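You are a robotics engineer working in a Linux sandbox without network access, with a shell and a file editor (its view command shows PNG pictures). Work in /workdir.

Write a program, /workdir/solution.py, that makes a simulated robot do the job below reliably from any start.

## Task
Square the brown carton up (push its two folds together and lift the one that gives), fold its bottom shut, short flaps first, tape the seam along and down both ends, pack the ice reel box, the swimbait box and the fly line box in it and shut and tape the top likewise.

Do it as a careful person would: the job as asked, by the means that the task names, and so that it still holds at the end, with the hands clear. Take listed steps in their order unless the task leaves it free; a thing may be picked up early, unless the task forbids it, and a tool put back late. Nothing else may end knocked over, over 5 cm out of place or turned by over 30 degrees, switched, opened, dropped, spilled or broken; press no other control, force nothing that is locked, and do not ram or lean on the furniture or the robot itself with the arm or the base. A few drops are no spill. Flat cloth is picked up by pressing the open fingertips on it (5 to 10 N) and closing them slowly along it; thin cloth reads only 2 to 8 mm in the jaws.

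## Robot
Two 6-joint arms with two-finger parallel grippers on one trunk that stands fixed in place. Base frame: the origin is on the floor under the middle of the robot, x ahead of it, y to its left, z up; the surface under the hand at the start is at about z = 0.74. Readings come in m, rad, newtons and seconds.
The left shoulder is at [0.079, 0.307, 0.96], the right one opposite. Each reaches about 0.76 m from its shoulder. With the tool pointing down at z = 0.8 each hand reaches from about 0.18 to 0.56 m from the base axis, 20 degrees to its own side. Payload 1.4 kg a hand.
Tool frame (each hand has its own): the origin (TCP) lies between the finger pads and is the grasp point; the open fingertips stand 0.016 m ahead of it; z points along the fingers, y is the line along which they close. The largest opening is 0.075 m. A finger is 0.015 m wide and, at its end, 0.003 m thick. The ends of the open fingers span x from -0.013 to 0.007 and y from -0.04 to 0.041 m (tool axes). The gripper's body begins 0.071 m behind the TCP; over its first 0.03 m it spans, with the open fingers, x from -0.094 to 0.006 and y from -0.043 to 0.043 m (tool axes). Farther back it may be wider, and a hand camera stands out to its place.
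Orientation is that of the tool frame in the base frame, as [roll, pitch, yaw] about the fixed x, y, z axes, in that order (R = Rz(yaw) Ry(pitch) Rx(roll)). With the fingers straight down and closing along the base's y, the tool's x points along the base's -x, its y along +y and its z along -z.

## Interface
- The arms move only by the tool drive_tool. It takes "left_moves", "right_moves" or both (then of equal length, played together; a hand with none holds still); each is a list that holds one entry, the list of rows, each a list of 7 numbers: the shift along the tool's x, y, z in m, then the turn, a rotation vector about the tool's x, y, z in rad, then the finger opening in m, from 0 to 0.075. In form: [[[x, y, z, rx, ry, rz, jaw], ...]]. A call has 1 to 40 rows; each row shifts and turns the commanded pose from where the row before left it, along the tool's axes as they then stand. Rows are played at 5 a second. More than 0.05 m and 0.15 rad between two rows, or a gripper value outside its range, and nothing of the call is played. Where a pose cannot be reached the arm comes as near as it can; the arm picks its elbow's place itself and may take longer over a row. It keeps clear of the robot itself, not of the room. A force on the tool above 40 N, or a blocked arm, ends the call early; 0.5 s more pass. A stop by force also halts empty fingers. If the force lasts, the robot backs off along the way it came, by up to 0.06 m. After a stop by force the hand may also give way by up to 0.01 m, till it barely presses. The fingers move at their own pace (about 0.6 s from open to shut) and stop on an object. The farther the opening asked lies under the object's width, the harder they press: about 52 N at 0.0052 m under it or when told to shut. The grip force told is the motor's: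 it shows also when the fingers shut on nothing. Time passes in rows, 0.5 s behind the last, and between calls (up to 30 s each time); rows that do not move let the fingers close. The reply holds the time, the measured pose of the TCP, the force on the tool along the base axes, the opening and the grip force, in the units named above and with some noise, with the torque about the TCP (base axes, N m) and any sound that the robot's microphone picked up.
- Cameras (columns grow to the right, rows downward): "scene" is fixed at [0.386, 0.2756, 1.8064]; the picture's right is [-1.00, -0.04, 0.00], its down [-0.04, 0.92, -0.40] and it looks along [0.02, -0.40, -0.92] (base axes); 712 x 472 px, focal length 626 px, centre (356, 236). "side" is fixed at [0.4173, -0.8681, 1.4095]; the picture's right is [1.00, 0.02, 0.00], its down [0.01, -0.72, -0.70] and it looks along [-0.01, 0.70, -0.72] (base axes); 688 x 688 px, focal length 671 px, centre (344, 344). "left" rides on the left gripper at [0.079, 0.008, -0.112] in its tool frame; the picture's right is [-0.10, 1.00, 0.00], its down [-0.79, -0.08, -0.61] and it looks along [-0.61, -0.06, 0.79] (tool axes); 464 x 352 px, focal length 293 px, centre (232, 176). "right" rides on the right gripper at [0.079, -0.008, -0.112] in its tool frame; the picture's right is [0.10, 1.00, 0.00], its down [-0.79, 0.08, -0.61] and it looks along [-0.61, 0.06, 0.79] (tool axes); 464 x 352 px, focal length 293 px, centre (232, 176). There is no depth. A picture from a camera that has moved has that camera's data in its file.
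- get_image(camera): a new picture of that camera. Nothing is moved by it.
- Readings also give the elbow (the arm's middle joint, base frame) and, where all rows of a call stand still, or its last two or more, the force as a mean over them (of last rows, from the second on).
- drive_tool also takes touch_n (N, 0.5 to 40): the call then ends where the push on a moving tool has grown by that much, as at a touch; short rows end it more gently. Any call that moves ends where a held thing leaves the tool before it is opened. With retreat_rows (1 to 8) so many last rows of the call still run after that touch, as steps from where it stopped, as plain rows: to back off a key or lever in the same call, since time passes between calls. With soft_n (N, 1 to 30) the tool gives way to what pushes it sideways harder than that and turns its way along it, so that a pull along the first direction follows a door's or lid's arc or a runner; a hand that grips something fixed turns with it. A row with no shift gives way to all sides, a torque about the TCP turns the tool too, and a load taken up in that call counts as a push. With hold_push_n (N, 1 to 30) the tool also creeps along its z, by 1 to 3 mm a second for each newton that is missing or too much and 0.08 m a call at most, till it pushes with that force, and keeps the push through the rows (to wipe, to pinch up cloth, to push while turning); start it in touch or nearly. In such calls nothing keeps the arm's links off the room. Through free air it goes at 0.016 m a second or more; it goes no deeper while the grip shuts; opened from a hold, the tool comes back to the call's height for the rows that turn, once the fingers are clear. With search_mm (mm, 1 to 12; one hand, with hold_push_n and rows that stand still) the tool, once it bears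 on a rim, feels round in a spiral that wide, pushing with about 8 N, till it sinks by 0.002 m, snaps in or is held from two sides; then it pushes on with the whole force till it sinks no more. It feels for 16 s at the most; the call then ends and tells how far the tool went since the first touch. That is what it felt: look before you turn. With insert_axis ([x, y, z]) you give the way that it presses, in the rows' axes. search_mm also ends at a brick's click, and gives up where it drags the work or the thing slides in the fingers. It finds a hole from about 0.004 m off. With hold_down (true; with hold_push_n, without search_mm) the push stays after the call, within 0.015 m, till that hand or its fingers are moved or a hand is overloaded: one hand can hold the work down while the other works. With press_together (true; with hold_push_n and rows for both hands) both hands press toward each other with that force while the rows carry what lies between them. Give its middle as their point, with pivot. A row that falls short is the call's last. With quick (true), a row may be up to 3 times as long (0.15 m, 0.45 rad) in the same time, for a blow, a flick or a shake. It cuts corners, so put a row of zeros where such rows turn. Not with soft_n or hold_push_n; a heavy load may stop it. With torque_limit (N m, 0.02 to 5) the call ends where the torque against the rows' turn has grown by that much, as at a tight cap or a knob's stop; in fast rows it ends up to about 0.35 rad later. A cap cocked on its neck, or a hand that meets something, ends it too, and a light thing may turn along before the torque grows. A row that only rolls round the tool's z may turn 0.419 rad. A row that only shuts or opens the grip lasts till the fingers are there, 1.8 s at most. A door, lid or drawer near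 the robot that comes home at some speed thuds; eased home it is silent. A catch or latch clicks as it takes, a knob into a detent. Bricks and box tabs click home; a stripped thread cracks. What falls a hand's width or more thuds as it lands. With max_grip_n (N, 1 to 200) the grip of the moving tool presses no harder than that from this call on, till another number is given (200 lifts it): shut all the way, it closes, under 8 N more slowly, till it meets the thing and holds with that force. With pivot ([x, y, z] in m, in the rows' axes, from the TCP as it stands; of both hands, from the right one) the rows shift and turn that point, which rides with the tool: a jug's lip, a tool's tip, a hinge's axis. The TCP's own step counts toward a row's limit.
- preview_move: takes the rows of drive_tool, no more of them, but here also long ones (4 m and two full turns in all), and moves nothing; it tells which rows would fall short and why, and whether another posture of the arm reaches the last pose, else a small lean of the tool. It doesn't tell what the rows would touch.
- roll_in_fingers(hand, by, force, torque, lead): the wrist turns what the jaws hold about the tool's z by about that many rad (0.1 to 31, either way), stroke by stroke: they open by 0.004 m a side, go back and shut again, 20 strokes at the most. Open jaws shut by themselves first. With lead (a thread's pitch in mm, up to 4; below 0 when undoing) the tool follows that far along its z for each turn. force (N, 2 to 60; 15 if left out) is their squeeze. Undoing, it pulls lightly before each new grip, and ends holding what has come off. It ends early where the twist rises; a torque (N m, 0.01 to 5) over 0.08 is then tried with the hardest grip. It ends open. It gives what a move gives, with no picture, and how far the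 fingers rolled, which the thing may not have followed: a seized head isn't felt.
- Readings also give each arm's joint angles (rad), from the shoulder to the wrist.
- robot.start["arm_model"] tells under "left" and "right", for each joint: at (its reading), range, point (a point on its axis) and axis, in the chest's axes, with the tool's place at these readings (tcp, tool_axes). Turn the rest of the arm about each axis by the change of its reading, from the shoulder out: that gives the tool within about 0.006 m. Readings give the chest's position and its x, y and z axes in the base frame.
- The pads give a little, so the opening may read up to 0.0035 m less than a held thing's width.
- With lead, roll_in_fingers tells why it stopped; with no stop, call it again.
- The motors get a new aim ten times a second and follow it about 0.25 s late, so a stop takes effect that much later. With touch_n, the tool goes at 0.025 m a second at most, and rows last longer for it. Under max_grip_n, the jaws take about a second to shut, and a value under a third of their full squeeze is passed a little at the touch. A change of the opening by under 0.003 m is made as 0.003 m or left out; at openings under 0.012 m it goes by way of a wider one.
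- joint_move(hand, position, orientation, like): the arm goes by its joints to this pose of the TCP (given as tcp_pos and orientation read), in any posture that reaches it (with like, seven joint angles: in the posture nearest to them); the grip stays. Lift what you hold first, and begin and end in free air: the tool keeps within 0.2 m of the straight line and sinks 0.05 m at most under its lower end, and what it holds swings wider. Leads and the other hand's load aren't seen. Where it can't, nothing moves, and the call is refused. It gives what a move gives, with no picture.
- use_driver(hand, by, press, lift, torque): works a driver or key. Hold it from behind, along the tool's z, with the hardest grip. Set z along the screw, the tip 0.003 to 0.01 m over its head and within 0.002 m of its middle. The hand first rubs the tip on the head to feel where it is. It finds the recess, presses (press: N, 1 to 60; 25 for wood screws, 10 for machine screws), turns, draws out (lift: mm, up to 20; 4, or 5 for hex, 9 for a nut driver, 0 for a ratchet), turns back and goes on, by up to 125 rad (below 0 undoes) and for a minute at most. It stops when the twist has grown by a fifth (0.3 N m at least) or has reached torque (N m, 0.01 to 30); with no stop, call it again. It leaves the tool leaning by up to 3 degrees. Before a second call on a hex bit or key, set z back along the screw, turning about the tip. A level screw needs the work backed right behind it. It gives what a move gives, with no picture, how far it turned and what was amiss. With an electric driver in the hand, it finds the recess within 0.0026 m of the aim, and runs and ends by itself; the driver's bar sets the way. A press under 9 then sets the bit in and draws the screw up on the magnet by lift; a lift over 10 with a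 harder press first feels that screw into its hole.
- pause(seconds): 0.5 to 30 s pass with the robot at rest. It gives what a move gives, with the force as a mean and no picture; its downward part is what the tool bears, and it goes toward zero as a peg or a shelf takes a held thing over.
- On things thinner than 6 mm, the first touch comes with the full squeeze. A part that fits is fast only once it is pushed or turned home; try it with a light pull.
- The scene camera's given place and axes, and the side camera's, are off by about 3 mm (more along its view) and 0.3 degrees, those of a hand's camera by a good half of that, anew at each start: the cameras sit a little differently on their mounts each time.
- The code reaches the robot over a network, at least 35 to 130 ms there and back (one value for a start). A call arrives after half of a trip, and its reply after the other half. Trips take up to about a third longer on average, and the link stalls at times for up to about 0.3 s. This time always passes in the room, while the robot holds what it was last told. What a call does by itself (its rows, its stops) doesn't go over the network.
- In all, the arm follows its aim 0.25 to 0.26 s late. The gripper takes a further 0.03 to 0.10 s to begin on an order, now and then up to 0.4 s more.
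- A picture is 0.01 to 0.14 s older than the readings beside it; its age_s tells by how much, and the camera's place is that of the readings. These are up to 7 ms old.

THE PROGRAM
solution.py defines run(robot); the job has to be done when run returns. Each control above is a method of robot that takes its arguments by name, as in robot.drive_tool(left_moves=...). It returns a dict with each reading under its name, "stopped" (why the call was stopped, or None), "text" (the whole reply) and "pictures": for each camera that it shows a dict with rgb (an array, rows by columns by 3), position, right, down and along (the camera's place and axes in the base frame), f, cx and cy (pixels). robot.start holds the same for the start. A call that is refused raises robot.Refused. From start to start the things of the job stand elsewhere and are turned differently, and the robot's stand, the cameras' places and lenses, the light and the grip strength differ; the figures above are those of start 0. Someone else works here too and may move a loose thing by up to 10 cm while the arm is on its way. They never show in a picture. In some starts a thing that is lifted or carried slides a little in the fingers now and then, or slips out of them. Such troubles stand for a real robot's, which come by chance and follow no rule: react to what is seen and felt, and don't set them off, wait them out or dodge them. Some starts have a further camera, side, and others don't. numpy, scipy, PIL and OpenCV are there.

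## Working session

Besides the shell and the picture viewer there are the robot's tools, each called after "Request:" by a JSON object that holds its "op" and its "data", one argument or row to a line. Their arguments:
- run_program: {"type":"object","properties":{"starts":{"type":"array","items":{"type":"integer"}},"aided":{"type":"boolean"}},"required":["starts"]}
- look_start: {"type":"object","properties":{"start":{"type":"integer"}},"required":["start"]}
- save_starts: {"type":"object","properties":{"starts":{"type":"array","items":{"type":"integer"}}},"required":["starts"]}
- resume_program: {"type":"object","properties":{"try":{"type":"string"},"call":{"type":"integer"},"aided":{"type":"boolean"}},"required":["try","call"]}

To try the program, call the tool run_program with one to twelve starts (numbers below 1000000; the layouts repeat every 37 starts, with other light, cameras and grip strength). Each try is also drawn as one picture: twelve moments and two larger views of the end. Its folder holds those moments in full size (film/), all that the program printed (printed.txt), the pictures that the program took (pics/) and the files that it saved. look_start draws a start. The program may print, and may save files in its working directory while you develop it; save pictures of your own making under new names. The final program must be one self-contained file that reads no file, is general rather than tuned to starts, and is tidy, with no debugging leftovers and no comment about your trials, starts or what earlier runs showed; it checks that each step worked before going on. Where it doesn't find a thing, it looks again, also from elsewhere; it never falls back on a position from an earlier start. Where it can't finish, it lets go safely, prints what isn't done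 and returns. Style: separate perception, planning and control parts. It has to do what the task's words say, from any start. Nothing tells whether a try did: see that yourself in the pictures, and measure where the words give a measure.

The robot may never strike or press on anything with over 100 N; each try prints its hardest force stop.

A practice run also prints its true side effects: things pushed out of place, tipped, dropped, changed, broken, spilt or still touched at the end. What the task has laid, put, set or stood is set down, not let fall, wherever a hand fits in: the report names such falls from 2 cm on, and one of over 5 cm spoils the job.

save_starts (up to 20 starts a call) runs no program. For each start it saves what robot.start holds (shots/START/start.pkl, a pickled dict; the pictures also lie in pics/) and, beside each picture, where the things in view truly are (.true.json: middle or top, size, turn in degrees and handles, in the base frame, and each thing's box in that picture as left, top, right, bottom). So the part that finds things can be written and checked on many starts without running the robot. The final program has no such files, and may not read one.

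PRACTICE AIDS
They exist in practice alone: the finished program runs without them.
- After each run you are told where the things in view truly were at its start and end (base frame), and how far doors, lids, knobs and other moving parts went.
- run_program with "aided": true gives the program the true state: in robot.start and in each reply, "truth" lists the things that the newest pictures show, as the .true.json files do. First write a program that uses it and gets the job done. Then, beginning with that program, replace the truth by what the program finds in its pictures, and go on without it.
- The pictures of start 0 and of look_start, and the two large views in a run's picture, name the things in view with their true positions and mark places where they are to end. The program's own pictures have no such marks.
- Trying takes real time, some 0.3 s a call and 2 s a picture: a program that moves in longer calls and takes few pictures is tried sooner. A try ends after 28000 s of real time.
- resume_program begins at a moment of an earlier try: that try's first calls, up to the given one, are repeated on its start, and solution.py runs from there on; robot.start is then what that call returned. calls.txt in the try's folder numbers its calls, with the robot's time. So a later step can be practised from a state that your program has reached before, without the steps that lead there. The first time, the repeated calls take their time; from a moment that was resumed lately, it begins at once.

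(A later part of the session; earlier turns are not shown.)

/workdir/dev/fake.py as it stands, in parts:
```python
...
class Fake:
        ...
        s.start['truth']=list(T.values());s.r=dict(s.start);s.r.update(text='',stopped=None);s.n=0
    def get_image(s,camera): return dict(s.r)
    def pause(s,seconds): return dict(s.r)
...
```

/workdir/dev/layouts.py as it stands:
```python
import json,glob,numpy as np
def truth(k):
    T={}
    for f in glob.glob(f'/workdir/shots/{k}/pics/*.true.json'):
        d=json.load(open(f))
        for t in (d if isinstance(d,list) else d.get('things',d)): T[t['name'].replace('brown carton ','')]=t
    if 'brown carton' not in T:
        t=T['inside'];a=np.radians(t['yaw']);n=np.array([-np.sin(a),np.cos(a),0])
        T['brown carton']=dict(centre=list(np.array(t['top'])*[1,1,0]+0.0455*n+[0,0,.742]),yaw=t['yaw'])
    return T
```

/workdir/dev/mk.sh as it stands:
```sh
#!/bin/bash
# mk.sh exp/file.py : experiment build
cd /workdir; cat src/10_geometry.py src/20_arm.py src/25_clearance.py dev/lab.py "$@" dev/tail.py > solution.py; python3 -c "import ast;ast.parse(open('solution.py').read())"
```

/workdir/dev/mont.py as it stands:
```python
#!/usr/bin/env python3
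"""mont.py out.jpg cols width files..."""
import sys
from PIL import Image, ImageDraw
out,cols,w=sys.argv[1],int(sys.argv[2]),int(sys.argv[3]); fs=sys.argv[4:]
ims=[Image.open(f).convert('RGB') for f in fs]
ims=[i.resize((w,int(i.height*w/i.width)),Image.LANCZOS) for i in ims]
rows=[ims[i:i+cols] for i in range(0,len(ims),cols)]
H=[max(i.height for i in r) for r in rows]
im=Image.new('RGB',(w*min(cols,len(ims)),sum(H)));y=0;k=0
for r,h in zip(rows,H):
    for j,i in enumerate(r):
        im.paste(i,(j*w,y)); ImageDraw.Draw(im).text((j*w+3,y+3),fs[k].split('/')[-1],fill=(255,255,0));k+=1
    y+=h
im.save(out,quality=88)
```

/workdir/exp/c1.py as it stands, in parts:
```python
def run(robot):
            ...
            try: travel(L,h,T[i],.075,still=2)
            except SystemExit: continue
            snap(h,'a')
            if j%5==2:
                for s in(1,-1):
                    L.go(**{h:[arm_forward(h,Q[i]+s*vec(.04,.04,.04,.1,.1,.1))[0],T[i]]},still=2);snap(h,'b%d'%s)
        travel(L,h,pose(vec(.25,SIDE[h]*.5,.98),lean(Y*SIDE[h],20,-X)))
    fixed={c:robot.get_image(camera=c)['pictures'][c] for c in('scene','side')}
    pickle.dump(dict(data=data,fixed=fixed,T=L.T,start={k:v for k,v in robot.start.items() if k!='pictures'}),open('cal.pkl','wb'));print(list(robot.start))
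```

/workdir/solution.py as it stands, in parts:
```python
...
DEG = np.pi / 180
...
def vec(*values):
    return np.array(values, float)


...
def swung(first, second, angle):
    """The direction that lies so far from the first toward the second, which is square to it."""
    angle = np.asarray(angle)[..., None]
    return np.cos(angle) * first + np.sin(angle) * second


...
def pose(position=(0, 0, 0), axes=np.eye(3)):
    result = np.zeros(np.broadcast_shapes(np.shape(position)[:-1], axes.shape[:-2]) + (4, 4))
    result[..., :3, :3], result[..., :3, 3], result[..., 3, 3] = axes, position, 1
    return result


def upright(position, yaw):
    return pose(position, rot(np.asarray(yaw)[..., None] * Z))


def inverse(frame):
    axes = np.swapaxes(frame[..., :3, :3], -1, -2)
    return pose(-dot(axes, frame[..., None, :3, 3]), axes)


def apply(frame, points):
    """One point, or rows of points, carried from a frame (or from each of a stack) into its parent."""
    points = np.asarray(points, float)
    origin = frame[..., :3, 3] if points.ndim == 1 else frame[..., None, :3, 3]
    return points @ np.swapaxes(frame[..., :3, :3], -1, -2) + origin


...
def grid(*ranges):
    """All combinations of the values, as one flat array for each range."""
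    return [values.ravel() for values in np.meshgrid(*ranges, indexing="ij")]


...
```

Request:
{"op": "run_program", "data": {
  "starts": [5,11],
  "aided": true
}}

```text
start 5: the program crashed; ended at 7 s after 5 calls; force stops 0; side effects: none; picture: runs/030_start5/film.png
truly, at the start (base frame, m): brown carton middle [0.411, -0.037, 0.742], turned -76.0 degrees; ice reel box middle [0.404, 0.22, 0.76], turned -75.0 degrees; brown carton inside top [0.367, -0.048, 0.818], turned -76.0 degrees; swimbait box middle [0.392, 0.356, 0.755], turned 152.0 degrees; fly line box middle [0.561, 0.262, 0.757], turned 23.0 degrees; brown carton left bottom flap middle [0.32, -0.024, 0.748], turned to 0.0 degrees (shut 90.0, open 0.0); brown carton front bottom flap middle [0.325, -0.059, 0.742], turned to 0.0 degrees (shut 90.0, open 0.0); brown carton left wall middle [0.402, -0.003, 0.748], turned to 2.0 degrees (shut 90.0, open 0.0); brown carton back bottom flap middle [0.362, -0.205, 0.751], turned to 0.0 degrees (shut 90.0, open 0.0); brown carton left top flap middle [0.484, 0.018, 0.748], turned to 0.0 degrees (shut 90.0, open 0.0); brown carton back wall middle [0.448, -0.183, 0.751], turned to 178.0 degrees (shut 90.0, open 0.0); brown carton right bottom flap middle [0.374, -0.238, 0.744], turned to -0.0 degrees (shut 90.0, open 0.0); brown carton front top flap middle [0.497, -0.015, 0.742], turned to 0.0 degrees (shut 90.0, open 0.0); brown carton right wall middle [0.456, -0.217, 0.744], turned to 2.0 degrees (shut 90.0, open 0.0); brown carton back top flap middle [0.534, -0.161, 0.751], turned to 0.0 degrees (shut 90.0, open 0.0); brown carton right top flap middle [0.539, -0.196, 0.744], turned to -0.0 degrees (shut 90.0, open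 0.0)
truly, at the end (base frame, m): brown carton middle [0.411, -0.037, 0.742], turned -76.0 degrees; ice reel box middle [0.404, 0.22, 0.76], turned -75.0 degrees; brown carton inside top [0.367, -0.048, 0.818], turned -76.0 degrees; swimbait box middle [0.392, 0.356, 0.755], turned 152.0 degrees; fly line box middle [0.561, 0.262, 0.757], turned 23.0 degrees; red tape gun middle [0.414, -0.396, 0.769], turned 10.0 degrees; brown carton left bottom flap middle [0.32, -0.024, 0.748], turned to 0.0 degrees (shut 90.0, open 0.0); brown carton left wall middle [0.402, -0.003, 0.748], turned to 2.0 degrees (shut 90.0, open 0.0); brown carton front bottom flap middle [0.325, -0.059, 0.742], turned to 0.0 degrees (shut 90.0, open 0.0); brown carton right bottom flap middle [0.374, -0.238, 0.744], turned to -0.0 degrees (shut 90.0, open 0.0); brown carton left top flap middle [0.484, 0.018, 0.748], turned to 0.0 degrees (shut 90.0, open 0.0); brown carton back bottom flap middle [0.362, -0.205, 0.751], turned to 0.0 degrees (shut 90.0, open 0.0); brown carton front top flap middle [0.497, -0.015, 0.742], turned to 0.0 degrees (shut 90.0, open 0.0); brown carton right wall middle [0.456, -0.217, 0.744], turned to 2.0 degrees (shut 90.0, open 0.0); brown carton back wall middle [0.448, -0.183, 0.751], turned to 178.0 degrees (shut 90.0, open 0.0)
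truly, parts that move: brown carton left bottom flap turns from 90 (shut) to 0 (open) degrees: 0 at the start, 0 to 0 on the way, 0 at the end; brown carton front bottom flap turns from 90 (shut) to 0 (open) degrees: 0 at the start, 0 to 0 on the way, 0 at the end; brown carton left wall turns from 90 (shut) to 0 (open) degrees: 2 at the start, 2 to 2 on the way, 2 at the end; brown carton back bottom flap turns from 90 (shut) to 0 (open) degrees: 0 at the start, 0 to 0 on the way, 0 at the end; brown carton left top flap turns from 90 (shut) to 0 (open) degrees: 0 at the start, 0 to 0 on the way, 0 at the end; brown carton back wall turns from 90 (shut) to 0 (open) degrees: 178 at the start, 178 to 178 on the way, 178 at the end; brown carton right bottom flap turns from 90 (shut) to 0 (open) degrees: -0 at the start, -0 to -0 on the way, -0 at the end; brown carton front top flap turns from 90 (shut) to 0 (open) degrees: 0 at the start, 0 to 0 on the way, 0 at the end
left 467
Traceback (most recent call last):
  File "solution.py", line 646, in run
    try:_run(robot)
        ~~~~^^^^^^^
  File "solution.py", line 637, in run
    snap(h,'a')
    ~~~~^^^^^^^
  File "solution.py", line 619, in snap
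    r=robot.get_image(camera=h);L.take(r);data.append(dict(hand=h,tag=tag,pic=r['pictures'][h],tool=L.at(h),cmd=L.cmd[h],q=r[h+'_joint angles'] if h+'_joint angles' in r else None,F=r[h+'_contact_force'],M=r[h+'_moment'],jaw=r[h+'_finger_gap'],truth=r.get('truth')))
                                                                                                                                                                                      ~^^^^^^^^^^^^^^^^^^^^
KeyError: 'left_contact_force'

start 11: the program crashed; ended at 7 s after 5 calls; force stops 0; side effects: none; picture: runs/030_start11/film.png
truly, at the start (base frame, m): brown carton middle [0.394, -0.026, 0.742], turned -102.0 degrees; ice reel box middle [0.506, 0.219, 0.76], turned -69.0 degrees; brown carton inside top [0.35, -0.017, 0.818], turned -102.0 degrees; swimbait box middle [0.316, 0.266, 0.755], turned -179.0 degrees; fly line box middle [0.603, 0.153, 0.757], turned 104.0 degrees; brown carton back bottom flap middle [0.276, -0.154, 0.751], turned to 0.0 degrees (shut 90.0, open 0.0); brown carton back wall middle [0.363, -0.173, 0.751], turned to 178.0 degrees (shut 90.0, open 0.0); brown carton front bottom flap middle [0.307, -0.008, 0.742], turned to 0.0 degrees (shut 90.0, open 0.0); brown carton right bottom flap middle [0.273, -0.19, 0.744], turned to -0.0 degrees (shut 90.0, open 0.0); brown carton left bottom flap middle [0.318, 0.026, 0.748], turned to 0.0 degrees (shut 90.0, open 0.0); brown carton right wall middle [0.356, -0.207, 0.744], turned to 2.0 degrees (shut 90.0, open 0.0); brown carton left wall middle [0.401, 0.008, 0.748], turned to 2.0 degrees (shut 90.0, open 0.0); brown carton back top flap middle [0.45, -0.191, 0.751], turned to 0.0 degrees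 (shut 90.0, open 0.0); brown carton front top flap middle [0.481, -0.044, 0.742], turned to 0.0 degrees (shut 90.0, open 0.0); brown carton right top flap middle [0.439, -0.224, 0.744], turned to -0.0 degrees (shut 90.0, open 0.0); brown carton left top flap middle [0.484, -0.009, 0.748], turned to 0.0 degrees (shut 90.0, open 0.0)
truly, at the end (base frame, m): brown carton middle [0.394, -0.026, 0.742], turned -102.0 degrees; ice reel box middle [0.506, 0.219, 0.76], turned -69.0 degrees; brown carton inside top [0.35, -0.017, 0.818], turned -102.0 degrees; swimbait box middle [0.316, 0.266, 0.755], turned -179.0 degrees; fly line box middle [0.603, 0.153, 0.757], turned 104.0 degrees; brown carton left bottom flap middle [0.318, 0.026, 0.748], turned to 0.0 degrees (shut 90.0, open 0.0); red tape gun middle [0.414, -0.446, 0.769], turned 10.0 degrees; brown carton left wall middle [0.401, 0.008, 0.748], turned to 2.0 degrees (shut 90.0, open 0.0); brown carton front bottom flap middle [0.307, -0.008, 0.742], turned to 0.0 degrees (shut 90.0, open 0.0); brown carton left top flap middle [0.484, -0.009, 0.748], turned to 0.0 degrees (shut 90.0, open 0.0); brown carton front top flap middle [0.481, -0.044, 0.742], turned to 0.0 degrees (shut 90.0, open 0.0); brown carton right bottom flap middle [0.273, -0.19, 0.744], turned to -0.0 degrees (shut 90.0, open 0.0); brown carton right wall middle [0.356, -0.207, 0.744], turned to 2.0 degrees (shut 90.0, open 0.0); brown carton right top flap middle [0.439, -0.224, 0.744], turned to -0.0 degrees (shut 90.0, open 0.0); brown carton back bottom flap middle [0.276, -0.154, 0.751], turned to 0.0 degrees (shut 90.0, open 0.0); brown carton back wall middle [0.363, -0.173, 0.751], turned to 178.0 degrees (shut 90.0, open 0.0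)
truly, parts that move: brown carton back bottom flap turns from 90 (shut) to 0 (open) degrees: 0 at the start, 0 to 0 on the way, 0 at the end; brown carton back wall turns from 90 (shut) to 0 (open) degrees: 178 at the start, 178 to 178 on the way, 178 at the end; brown carton front bottom flap turns from 90 (shut) to 0 (open) degrees: 0 at the start, 0 to 0 on the way, 0 at the end; brown carton right bottom flap turns from 90 (shut) to 0 (open) degrees: -0 at the start, -0 to -0 on the way, -0 at the end; brown carton left bottom flap turns from 90 (shut) to 0 (open) degrees: 0 at the start, 0 to 0 on the way, 0 at the end; brown carton right wall turns from 90 (shut) to 0 (open) degrees: 2 at the start, 2 to 2 on the way, 2 at the end; brown carton left wall turns from 90 (shut) to 0 (open) degrees: 2 at the start, 2 to 2 on the way, 2 at the end; brown carton back top flap turns from 90 (shut) to 0 (open) degrees: 0 at the start, 0 to 0 on the way, 0 at the end
left 362
Traceback (most recent call last):
  File "solution.py", line 646, in run
    try:_run(robot)
        ~~~~^^^^^^^
  File "solution.py", line 637, in run
    snap(h,'a')
    ~~~~^^^^^^^
  File "solution.py", line 619, in snap
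    r=robot.get_image(camera=h);L.take(r);data.append(dict(hand=h,tag=tag,pic=r['pictures'][h],tool=L.at(h),cmd=L.cmd[h],q=r[h+'_joint angles'] if h+'_joint angles' in r else None,F=r[h+'_contact_force'],M=r[h+'_moment'],jaw=r[h+'_finger_gap'],truth=r.get('truth')))
                                                                                                                                                                                      ~^^^^^^^^^^^^^^^^^^^^
KeyError: 'left_contact_force'
```

```bash
cd /workdir && sed -i "s/def get_image(s,camera): return dict(s.r)/def get_image(s,camera): return {'pictures':{camera:s.start['pictures'][camera]},'text':'','stopped':None,'truth':s.start['truth']}/" dev/fake.py && sed -i "s/q=r\[h+'_joint angles'\] if h+'_joint angles' in r else None,F=r\[h+'_contact_force'\],M=r\[h+'_moment'\],jaw=r\[h+'_finger_gap'\]/r={k:v for k,v in L.r.items() if k.startswith(h)},keys=list(r)/; s/;print(list(robot.start))//" exp/c1.py && dev/mk.sh exp/c1.py && python3 dev/fake.py 5
```

```text
left 467
right 204
calls 50 clock 117.6
```

Request:
{"op": "run_program", "data": {
  "starts": [5,11],
  "aided": true
}}

```text
start 5: the program ran to its end; ended at 105 s after 74 calls; force stops 0; side effects: none; picture: runs/031_start5/film.png
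truly, at the start (base frame, m): brown carton middle [0.411, -0.037, 0.742], turned -76.0 degrees; ice reel box middle [0.404, 0.22, 0.76], turned -75.0 degrees; brown carton inside top [0.367, -0.048, 0.818], turned -76.0 degrees; swimbait box middle [0.392, 0.356, 0.755], turned 152.0 degrees; fly line box middle [0.561, 0.262, 0.757], turned 23.0 degrees; brown carton left bottom flap middle [0.32, -0.024, 0.748], turned to 0.0 degrees (shut 90.0, open 0.0); brown carton front bottom flap middle [0.325, -0.059, 0.742], turned to 0.0 degrees (shut 90.0, open 0.0); brown carton left wall middle [0.402, -0.003, 0.748], turned to 2.0 degrees (shut 90.0, open 0.0); brown carton back bottom flap middle [0.362, -0.205, 0.751], turned to 0.0 degrees (shut 90.0, open 0.0); brown carton left top flap middle [0.484, 0.018, 0.748], turned to 0.0 degrees (shut 90.0, open 0.0); brown carton back wall middle [0.448, -0.183, 0.751], turned to 178.0 degrees (shut 90.0, open 0.0); brown carton right bottom flap middle [0.374, -0.238, 0.744], turned to -0.0 degrees (shut 90.0, open 0.0); brown carton front top flap middle [0.497, -0.015, 0.742], turned to 0.0 degrees (shut 90.0, open 0.0); brown carton right wall middle [0.456, -0.217, 0.744], turned to 2.0 degrees (shut 90.0, open 0.0); brown carton back top flap middle [0.534, -0.161, 0.751], turned to 0.0 degrees (shut 90.0, open 0.0); brown carton right top flap middle [0.539, -0.196, 0.744], turned to -0.0 degrees (shut 90.0, open 0.0)
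truly, at the end (base frame, m): brown carton middle [0.411, -0.037, 0.742], turned -76.0 degrees; ice reel box middle [0.404, 0.22, 0.76], turned -75.0 degrees; brown carton inside top [0.367, -0.048, 0.818], turned -76.0 degrees; swimbait box middle [0.392, 0.356, 0.755], turned 152.0 degrees; fly line box middle [0.561, 0.262, 0.757], turned 23.0 degrees; brown carton back bottom flap middle [0.362, -0.205, 0.751], turned to 0.0 degrees (shut 90.0, open 0.0); brown carton right bottom flap middle [0.374, -0.238, 0.744], turned to -0.0 degrees (shut 90.0, open 0.0); brown carton front bottom flap middle [0.325, -0.059, 0.742], turned to 0.0 degrees (shut 90.0, open 0.0); brown carton left bottom flap middle [0.32, -0.024, 0.748], turned to 0.0 degrees (shut 90.0, open 0.0); brown carton back wall middle [0.448, -0.183, 0.751], turned to 178.0 degrees (shut 90.0, open 0.0); brown carton right wall middle [0.456, -0.217, 0.744], turned to 2.0 degrees (shut 90.0, open 0.0); brown carton left wall middle [0.402, -0.003, 0.748], turned to 2.0 degrees (shut 90.0, open 0.0); red tape gun middle [0.414, -0.396, 0.769], turned 10.0 degrees; brown carton back top flap middle [0.534, -0.161, 0.751], turned to 0.0 degrees (shut 90.0, open 0.0); brown carton right top flap middle [0.539, -0.196, 0.744], turned to -0.0 degrees (shut 90.0, open 0.0); brown carton front top flap middle [0.497, -0.015, 0.742], turned to 0.0 degrees (shut 90.0, open 0.0)
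truly, parts that move: brown carton left bottom flap turns from 90 (shut) to 0 (open) degrees: 0 at the start, 0 to 0 on the way, 0 at the end; brown carton front bottom flap turns from 90 (shut) to 0 (open) degrees: 0 at the start, 0 to 0 on the way, 0 at the end; brown carton left wall turns from 90 (shut) to 0 (open) degrees: 2 at the start, 2 to 2 on the way, 2 at the end; brown carton back bottom flap turns from 90 (shut) to 0 (open) degrees: 0 at the start, 0 to 0 on the way, 0 at the end; brown carton left top flap turns from 90 (shut) to 0 (open) degrees: 0 at the start, 0 to 0 on the way, 0 at the end; brown carton back wall turns from 90 (shut) to 0 (open) degrees: 178 at the start, 178 to 178 on the way, 178 at the end; brown carton right bottom flap turns from 90 (shut) to 0 (open) degrees: -0 at the start, -0 to -0 on the way, -0 at the end; brown carton front top flap turns from 90 (shut) to 0 (open) degrees: 0 at the start, 0 to 0 on the way, 0 at the end
left 467
right 200
   ! ["right hand out of reach, approached as far as the arm can: row 4 (row 4: the arm would meet the robot's body; short by 0.008 m and 0.035 rad)"]
   stopped None
ABORT t=104.5 | l p[0.25 0.5  0.98] e[-0.1  0.2 -0.2] 0.5d F[0.2, 0.0, -0.1] g0.075 | r p[ 0.219 -0.195  0.95 ] e[0. 0. 0.] 0.0d F[-0.4, 0.7, 0.5] g0.075
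      carton [0.411, -0.037, 0.742] -76.0 0  walls 2 2 178 bot LRFB 0 -0 0 0 top 0? -0 0 0
aborted

start 11: the program ran to its end; ended at 51 s after 41 calls; force stops 0; side effects: none; picture: runs/031_start11/film.png
truly, at the start (base frame, m): brown carton middle [0.394, -0.026, 0.742], turned -102.0 degrees; ice reel box middle [0.506, 0.219, 0.76], turned -69.0 degrees; brown carton inside top [0.35, -0.017, 0.818], turned -102.0 degrees; swimbait box middle [0.316, 0.266, 0.755], turned -179.0 degrees; fly line box middle [0.603, 0.153, 0.757], turned 104.0 degrees; brown carton back bottom flap middle [0.276, -0.154, 0.751], turned to 0.0 degrees (shut 90.0, open 0.0); brown carton back wall middle [0.363, -0.173, 0.751], turned to 178.0 degrees (shut 90.0, open 0.0); brown carton front bottom flap middle [0.307, -0.008, 0.742], turned to 0.0 degrees (shut 90.0, open 0.0); brown carton right bottom flap middle [0.273, -0.19, 0.744], turned to -0.0 degrees (shut 90.0, open 0.0); brown carton left bottom flap middle [0.318, 0.026, 0.748], turned to 0.0 degrees (shut 90.0, open 0.0); brown carton right wall middle [0.356, -0.207, 0.744], turned to 2.0 degrees (shut 90.0, open 0.0); brown carton left wall middle [0.401, 0.008, 0.748], turned to 2.0 degrees (shut 90.0, open 0.0); brown carton back top flap middle [0.45, -0.191, 0.751], turned to 0.0 degrees (shut 90.0, open 0.0); brown carton front top flap middle [0.481, -0.044, 0.742], turned to 0.0 degrees (shut 90.0, open 0.0); brown carton right top flap middle [0.439, -0.224, 0.744], turned to -0.0 degrees (shut 90.0, open 0.0); brown carton left top flap middle [0.484, -0.009, 0.748], turned to 0.0 degrees (shut 90.0, open 0.0)
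truly, at the end (base frame, m): brown carton middle [0.394, -0.026, 0.742], turned -102.0 degrees; ice reel box middle [0.506, 0.219, 0.76], turned -69.0 degrees; brown carton inside top [0.35, -0.017, 0.818], turned -102.0 degrees; swimbait box middle [0.316, 0.266, 0.755], turned -179.0 degrees; fly line box middle [0.603, 0.153, 0.757], turned 104.0 degrees; brown carton left bottom flap middle [0.318, 0.026, 0.748], turned to 0.0 degrees (shut 90.0, open 0.0); red tape gun middle [0.414, -0.446, 0.769], turned 10.0 degrees; brown carton front bottom flap middle [0.307, -0.008, 0.742], turned to 0.0 degrees (shut 90.0, open 0.0); brown carton left wall middle [0.401, 0.008, 0.748], turned to 2.0 degrees (shut 90.0, open 0.0); brown carton left top flap middle [0.484, -0.009, 0.748], turned to 0.0 degrees (shut 90.0, open 0.0); brown carton right bottom flap middle [0.273, -0.19, 0.744], turned to -0.0 degrees (shut 90.0, open 0.0); brown carton right wall middle [0.356, -0.207, 0.744], turned to 2.0 degrees (shut 90.0, open 0.0); brown carton front top flap middle [0.481, -0.044, 0.742], turned to 0.0 degrees (shut 90.0, open 0.0); brown carton right top flap middle [0.439, -0.224, 0.744], turned to -0.0 degrees (shut 90.0, open 0.0); brown carton back bottom flap middle [0.276, -0.154, 0.751], turned to 0.0 degrees (shut 90.0, open 0.0); brown carton back wall middle [0.363, -0.173, 0.751], turned to 178.0 degrees (shut 90.0, open 0.0)
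truly, parts that move: brown carton back bottom flap turns from 90 (shut) to 0 (open) degrees: 0 at the start, 0 to 0 on the way, 0 at the end; brown carton back wall turns from 90 (shut) to 0 (open) degrees: 178 at the start, 178 to 178 on the way, 178 at the end; brown carton front bottom flap turns from 90 (shut) to 0 (open) degrees: 0 at the start, 0 to 0 on the way, 0 at the end; brown carton right bottom flap turns from 90 (shut) to 0 (open) degrees: -0 at the start, -0 to -0 on the way, -0 at the end; brown carton left bottom flap turns from 90 (shut) to 0 (open) degrees: 0 at the start, 0 to 0 on the way, 0 at the end; brown carton right wall turns from 90 (shut) to 0 (open) degrees: 2 at the start, 2 to 2 on the way, 2 at the end; brown carton left wall turns from 90 (shut) to 0 (open) degrees: 2 at the start, 2 to 2 on the way, 2 at the end; brown carton back top flap turns from 90 (shut) to 0 (open) degrees: 0 at the start, 0 to 0 on the way, 0 at the end
left 362
   ! ["left hand out of reach, approached as far as the arm can: row 7 (row 7: the arm would meet the robot's body; short by 0.014 m and 0.07 rad)"]
   stopped None
ABORT t=51.2 | l p[0.24  0.19  0.974] e[0. 0. 0.] 0.0d F[0.3, 0.3, -0.5] g0.075 | r p[ 0.248 -0.497  0.976] e[-1.7  3.4 -3.8] 0.4d F[0.4, 0.1, -0.2] g0.075
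      carton [0.394, -0.026, 0.742] -102.0 0  walls 2 2 178 bot LRFB 0 -0 0 0 top 0 -0 0 0?
aborted
```

```bash
cd /workdir; ls runs/031_start5/pics/*.png | wc -l; dev/mont.py v/a.jpg 4 464 $(ls runs/031_start5/pics/*left.png | sed -n '2p;8p;14p;20p') $(ls runs/031_start5/pics/*right.png | sed -n '2p;10p') $(ls runs/031_start11/pics/*left.png | sed -n '2p;10p')
```

```text
41
```

View /workdir/v/a.jpg

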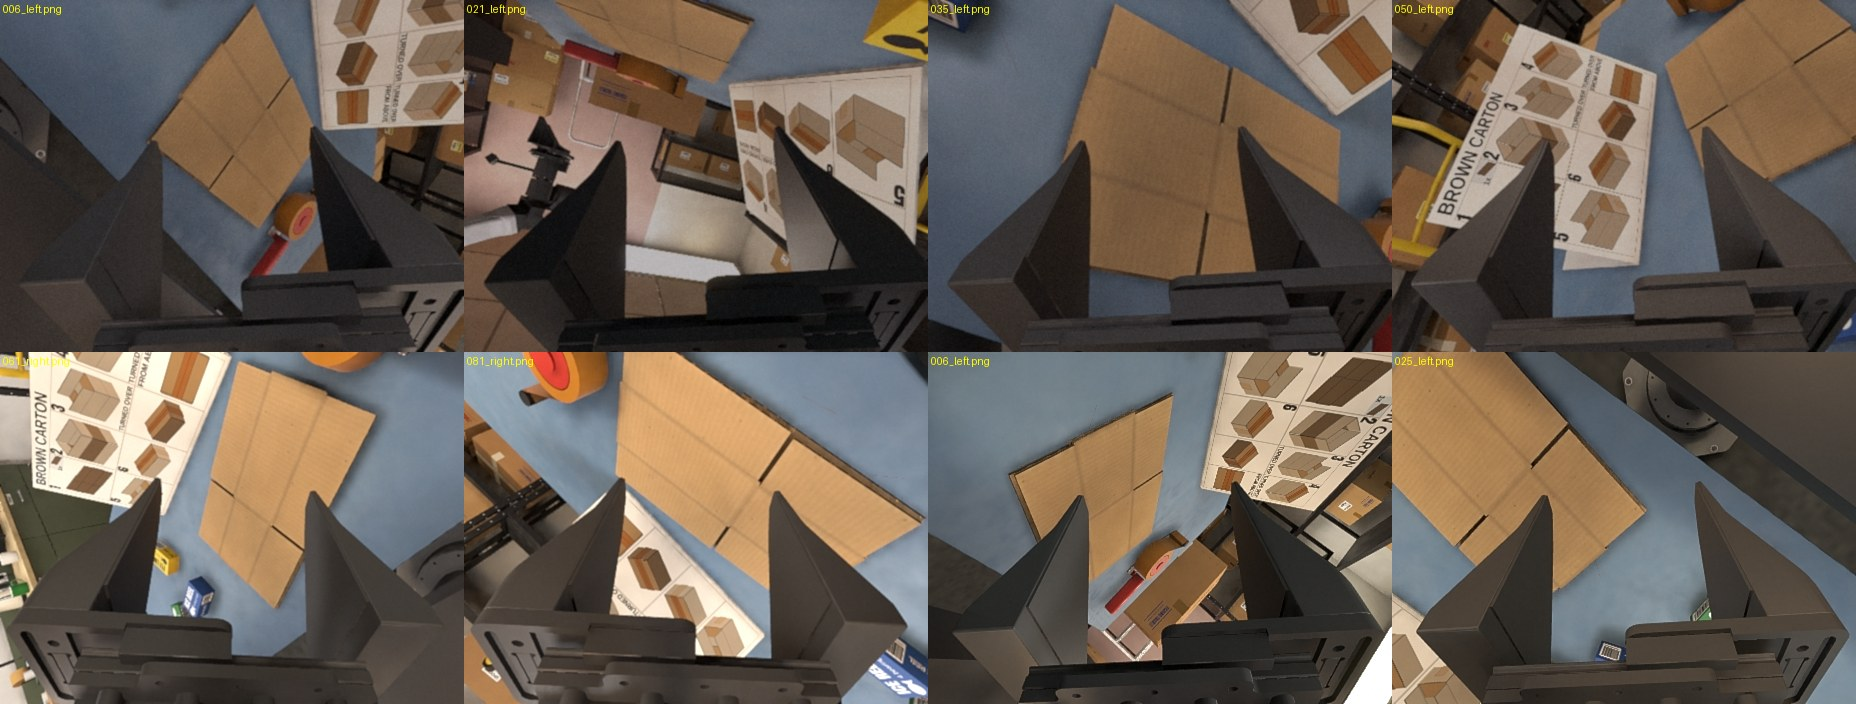

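```bash
cd /workdir && cat > /tmp/col.py <<'E'
import sys,pickle;sys.path[:0]=['/workdir','/workdir/dev']
from solution import *
from layouts import truth
A={}
img=np.full((700,900,3),255,np.uint8);img2=img.copy()
COL=dict(table=(200,120,60),card=(40,100,160),ice=(120,0,0),swim=(0,160,0),fly=(0,200,220),handle=(0,0,220),roll=(0,140,255))
for s in range(37):
    T=truth(s);st=pickle.load(open(f'shots/{s}/start.pkl','rb'));c=T['brown carton'];F=upright(vec(*c['centre'][:2],.752),c['yaw']*DEG)
    P={'card':apply(F,np.column_stack(grid(np.linspace(-.08,.23,9),np.linspace(-.1,.1,7),[0]))),'table':apply(F,np.column_stack(grid(np.linspace(-.08,.23,19),[.145,.16],[-.012])))}
    for k,n in(('ice','ice reel box'),('swim','swimbait box'),('fly','fly line box')):
        t=T[n];P[k]=apply(upright(vec(*t['centre']),t['yaw']*DEG),np.column_stack(grid(np.linspace(-.4,.4,9),np.linspace(-.35,.35,5),[.4]))*t['size'])
    if 'red tape gun' in T:
        t=T['red tape gun'];G=upright(vec(*t['centre']),t['yaw']*DEG);P['handle']=apply(G,np.column_stack(grid(np.linspace(-.14,-.05,9),[-.017],[.012])));P['roll']=apply(G,vec(.036,.0085,.022)+.047*swung(X,Y,np.linspace(0,6.2,12)))
    for cam,p in st['pictures'].items():
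        C=pose(p['position'],np.column_stack([p['right'],p['down'],p['along']]));rgb=cv2.GaussianBlur(np.asarray(p['rgb']).astype(np.float32),(0,0),1)+4;res={}
        for k,pts in P.items():
            q=apply(inverse(C),pts);uv=(q[:,:2]/q[:,2:]*p['f']+(p['cx'],p['cy'])).astype(int);ok=(q[:,2]>0)&(uv>=0).all(1)&(uv[:,0]<rgb.shape[1])&(uv[:,1]<(rgb.shape[0] if cam in('scene','side') else 130))
            if ok.mean()<.6:continue
            v=rgb[uv[ok,1],uv[ok,0]];l=np.log(v[:,[0,2]]/v[:,1:2]);sat=np.linalg.norm(l,axis=1);k2=sat>=np.median(sat) if k in('ice','swim','fly') else sat>-1
            res[k]=np.r_[np.median(l[k2],0),np.median(v[k2,1])]
        for k,v in res.items():
            A.setdefault(k,[]).append(v);cv2.circle(img,(int(400+250*v[0]),int(200-250*v[1])),3,COL[k],-1 if cam in('scene','side') else 1)
for k,v in A.items():print(k,len(v),*np.percentile(v,[5,50,95],axis=0).T.round(2))
for a in np.arange(-1.5,2,.5):cv2.line(img,(int(400+250*a),0),(int(400+250*a),700),(200,200,200));cv2.line(img,(0,int(200-250*a)),(900,int(200-250*a)),(200,200,200))
cv2.circle(img,(400,200),5,(0,0,0),1);cv2.imwrite('v/a.jpg',img)
E
python3 /tmp/col.py
```

```text
card 81 [0.25 0.31 0.35] [-0.47 -0.43 -0.38] [112.36 137.42 154.65]
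table 75 [-0.1  -0.05  0.14] [-0.13  0.04  0.09] [112.03 137.2  159.04]
ice 93 [-0.24 -0.15  0.15] [-0.14  0.32  0.4 ] [ 49.52 100.36 128.19]
swim 83 [-0.48 -0.34  0.11] [-0.59 -0.45 -0.15] [ 57.12 134.57 164.39]
fly 76 [0.1  0.22 0.29] [-1.25 -0.95 -0.6 ] [121.5  185.47 222.01]
handle 22 [0.12 0.99 1.24] [-0.28 -0.17 -0.09] [ 59.04  70.27 105.46]
roll 23 [0.06 0.44 0.58] [-0.91 -0.58 -0.1 ] [ 69.98 117.26 179.55]
```

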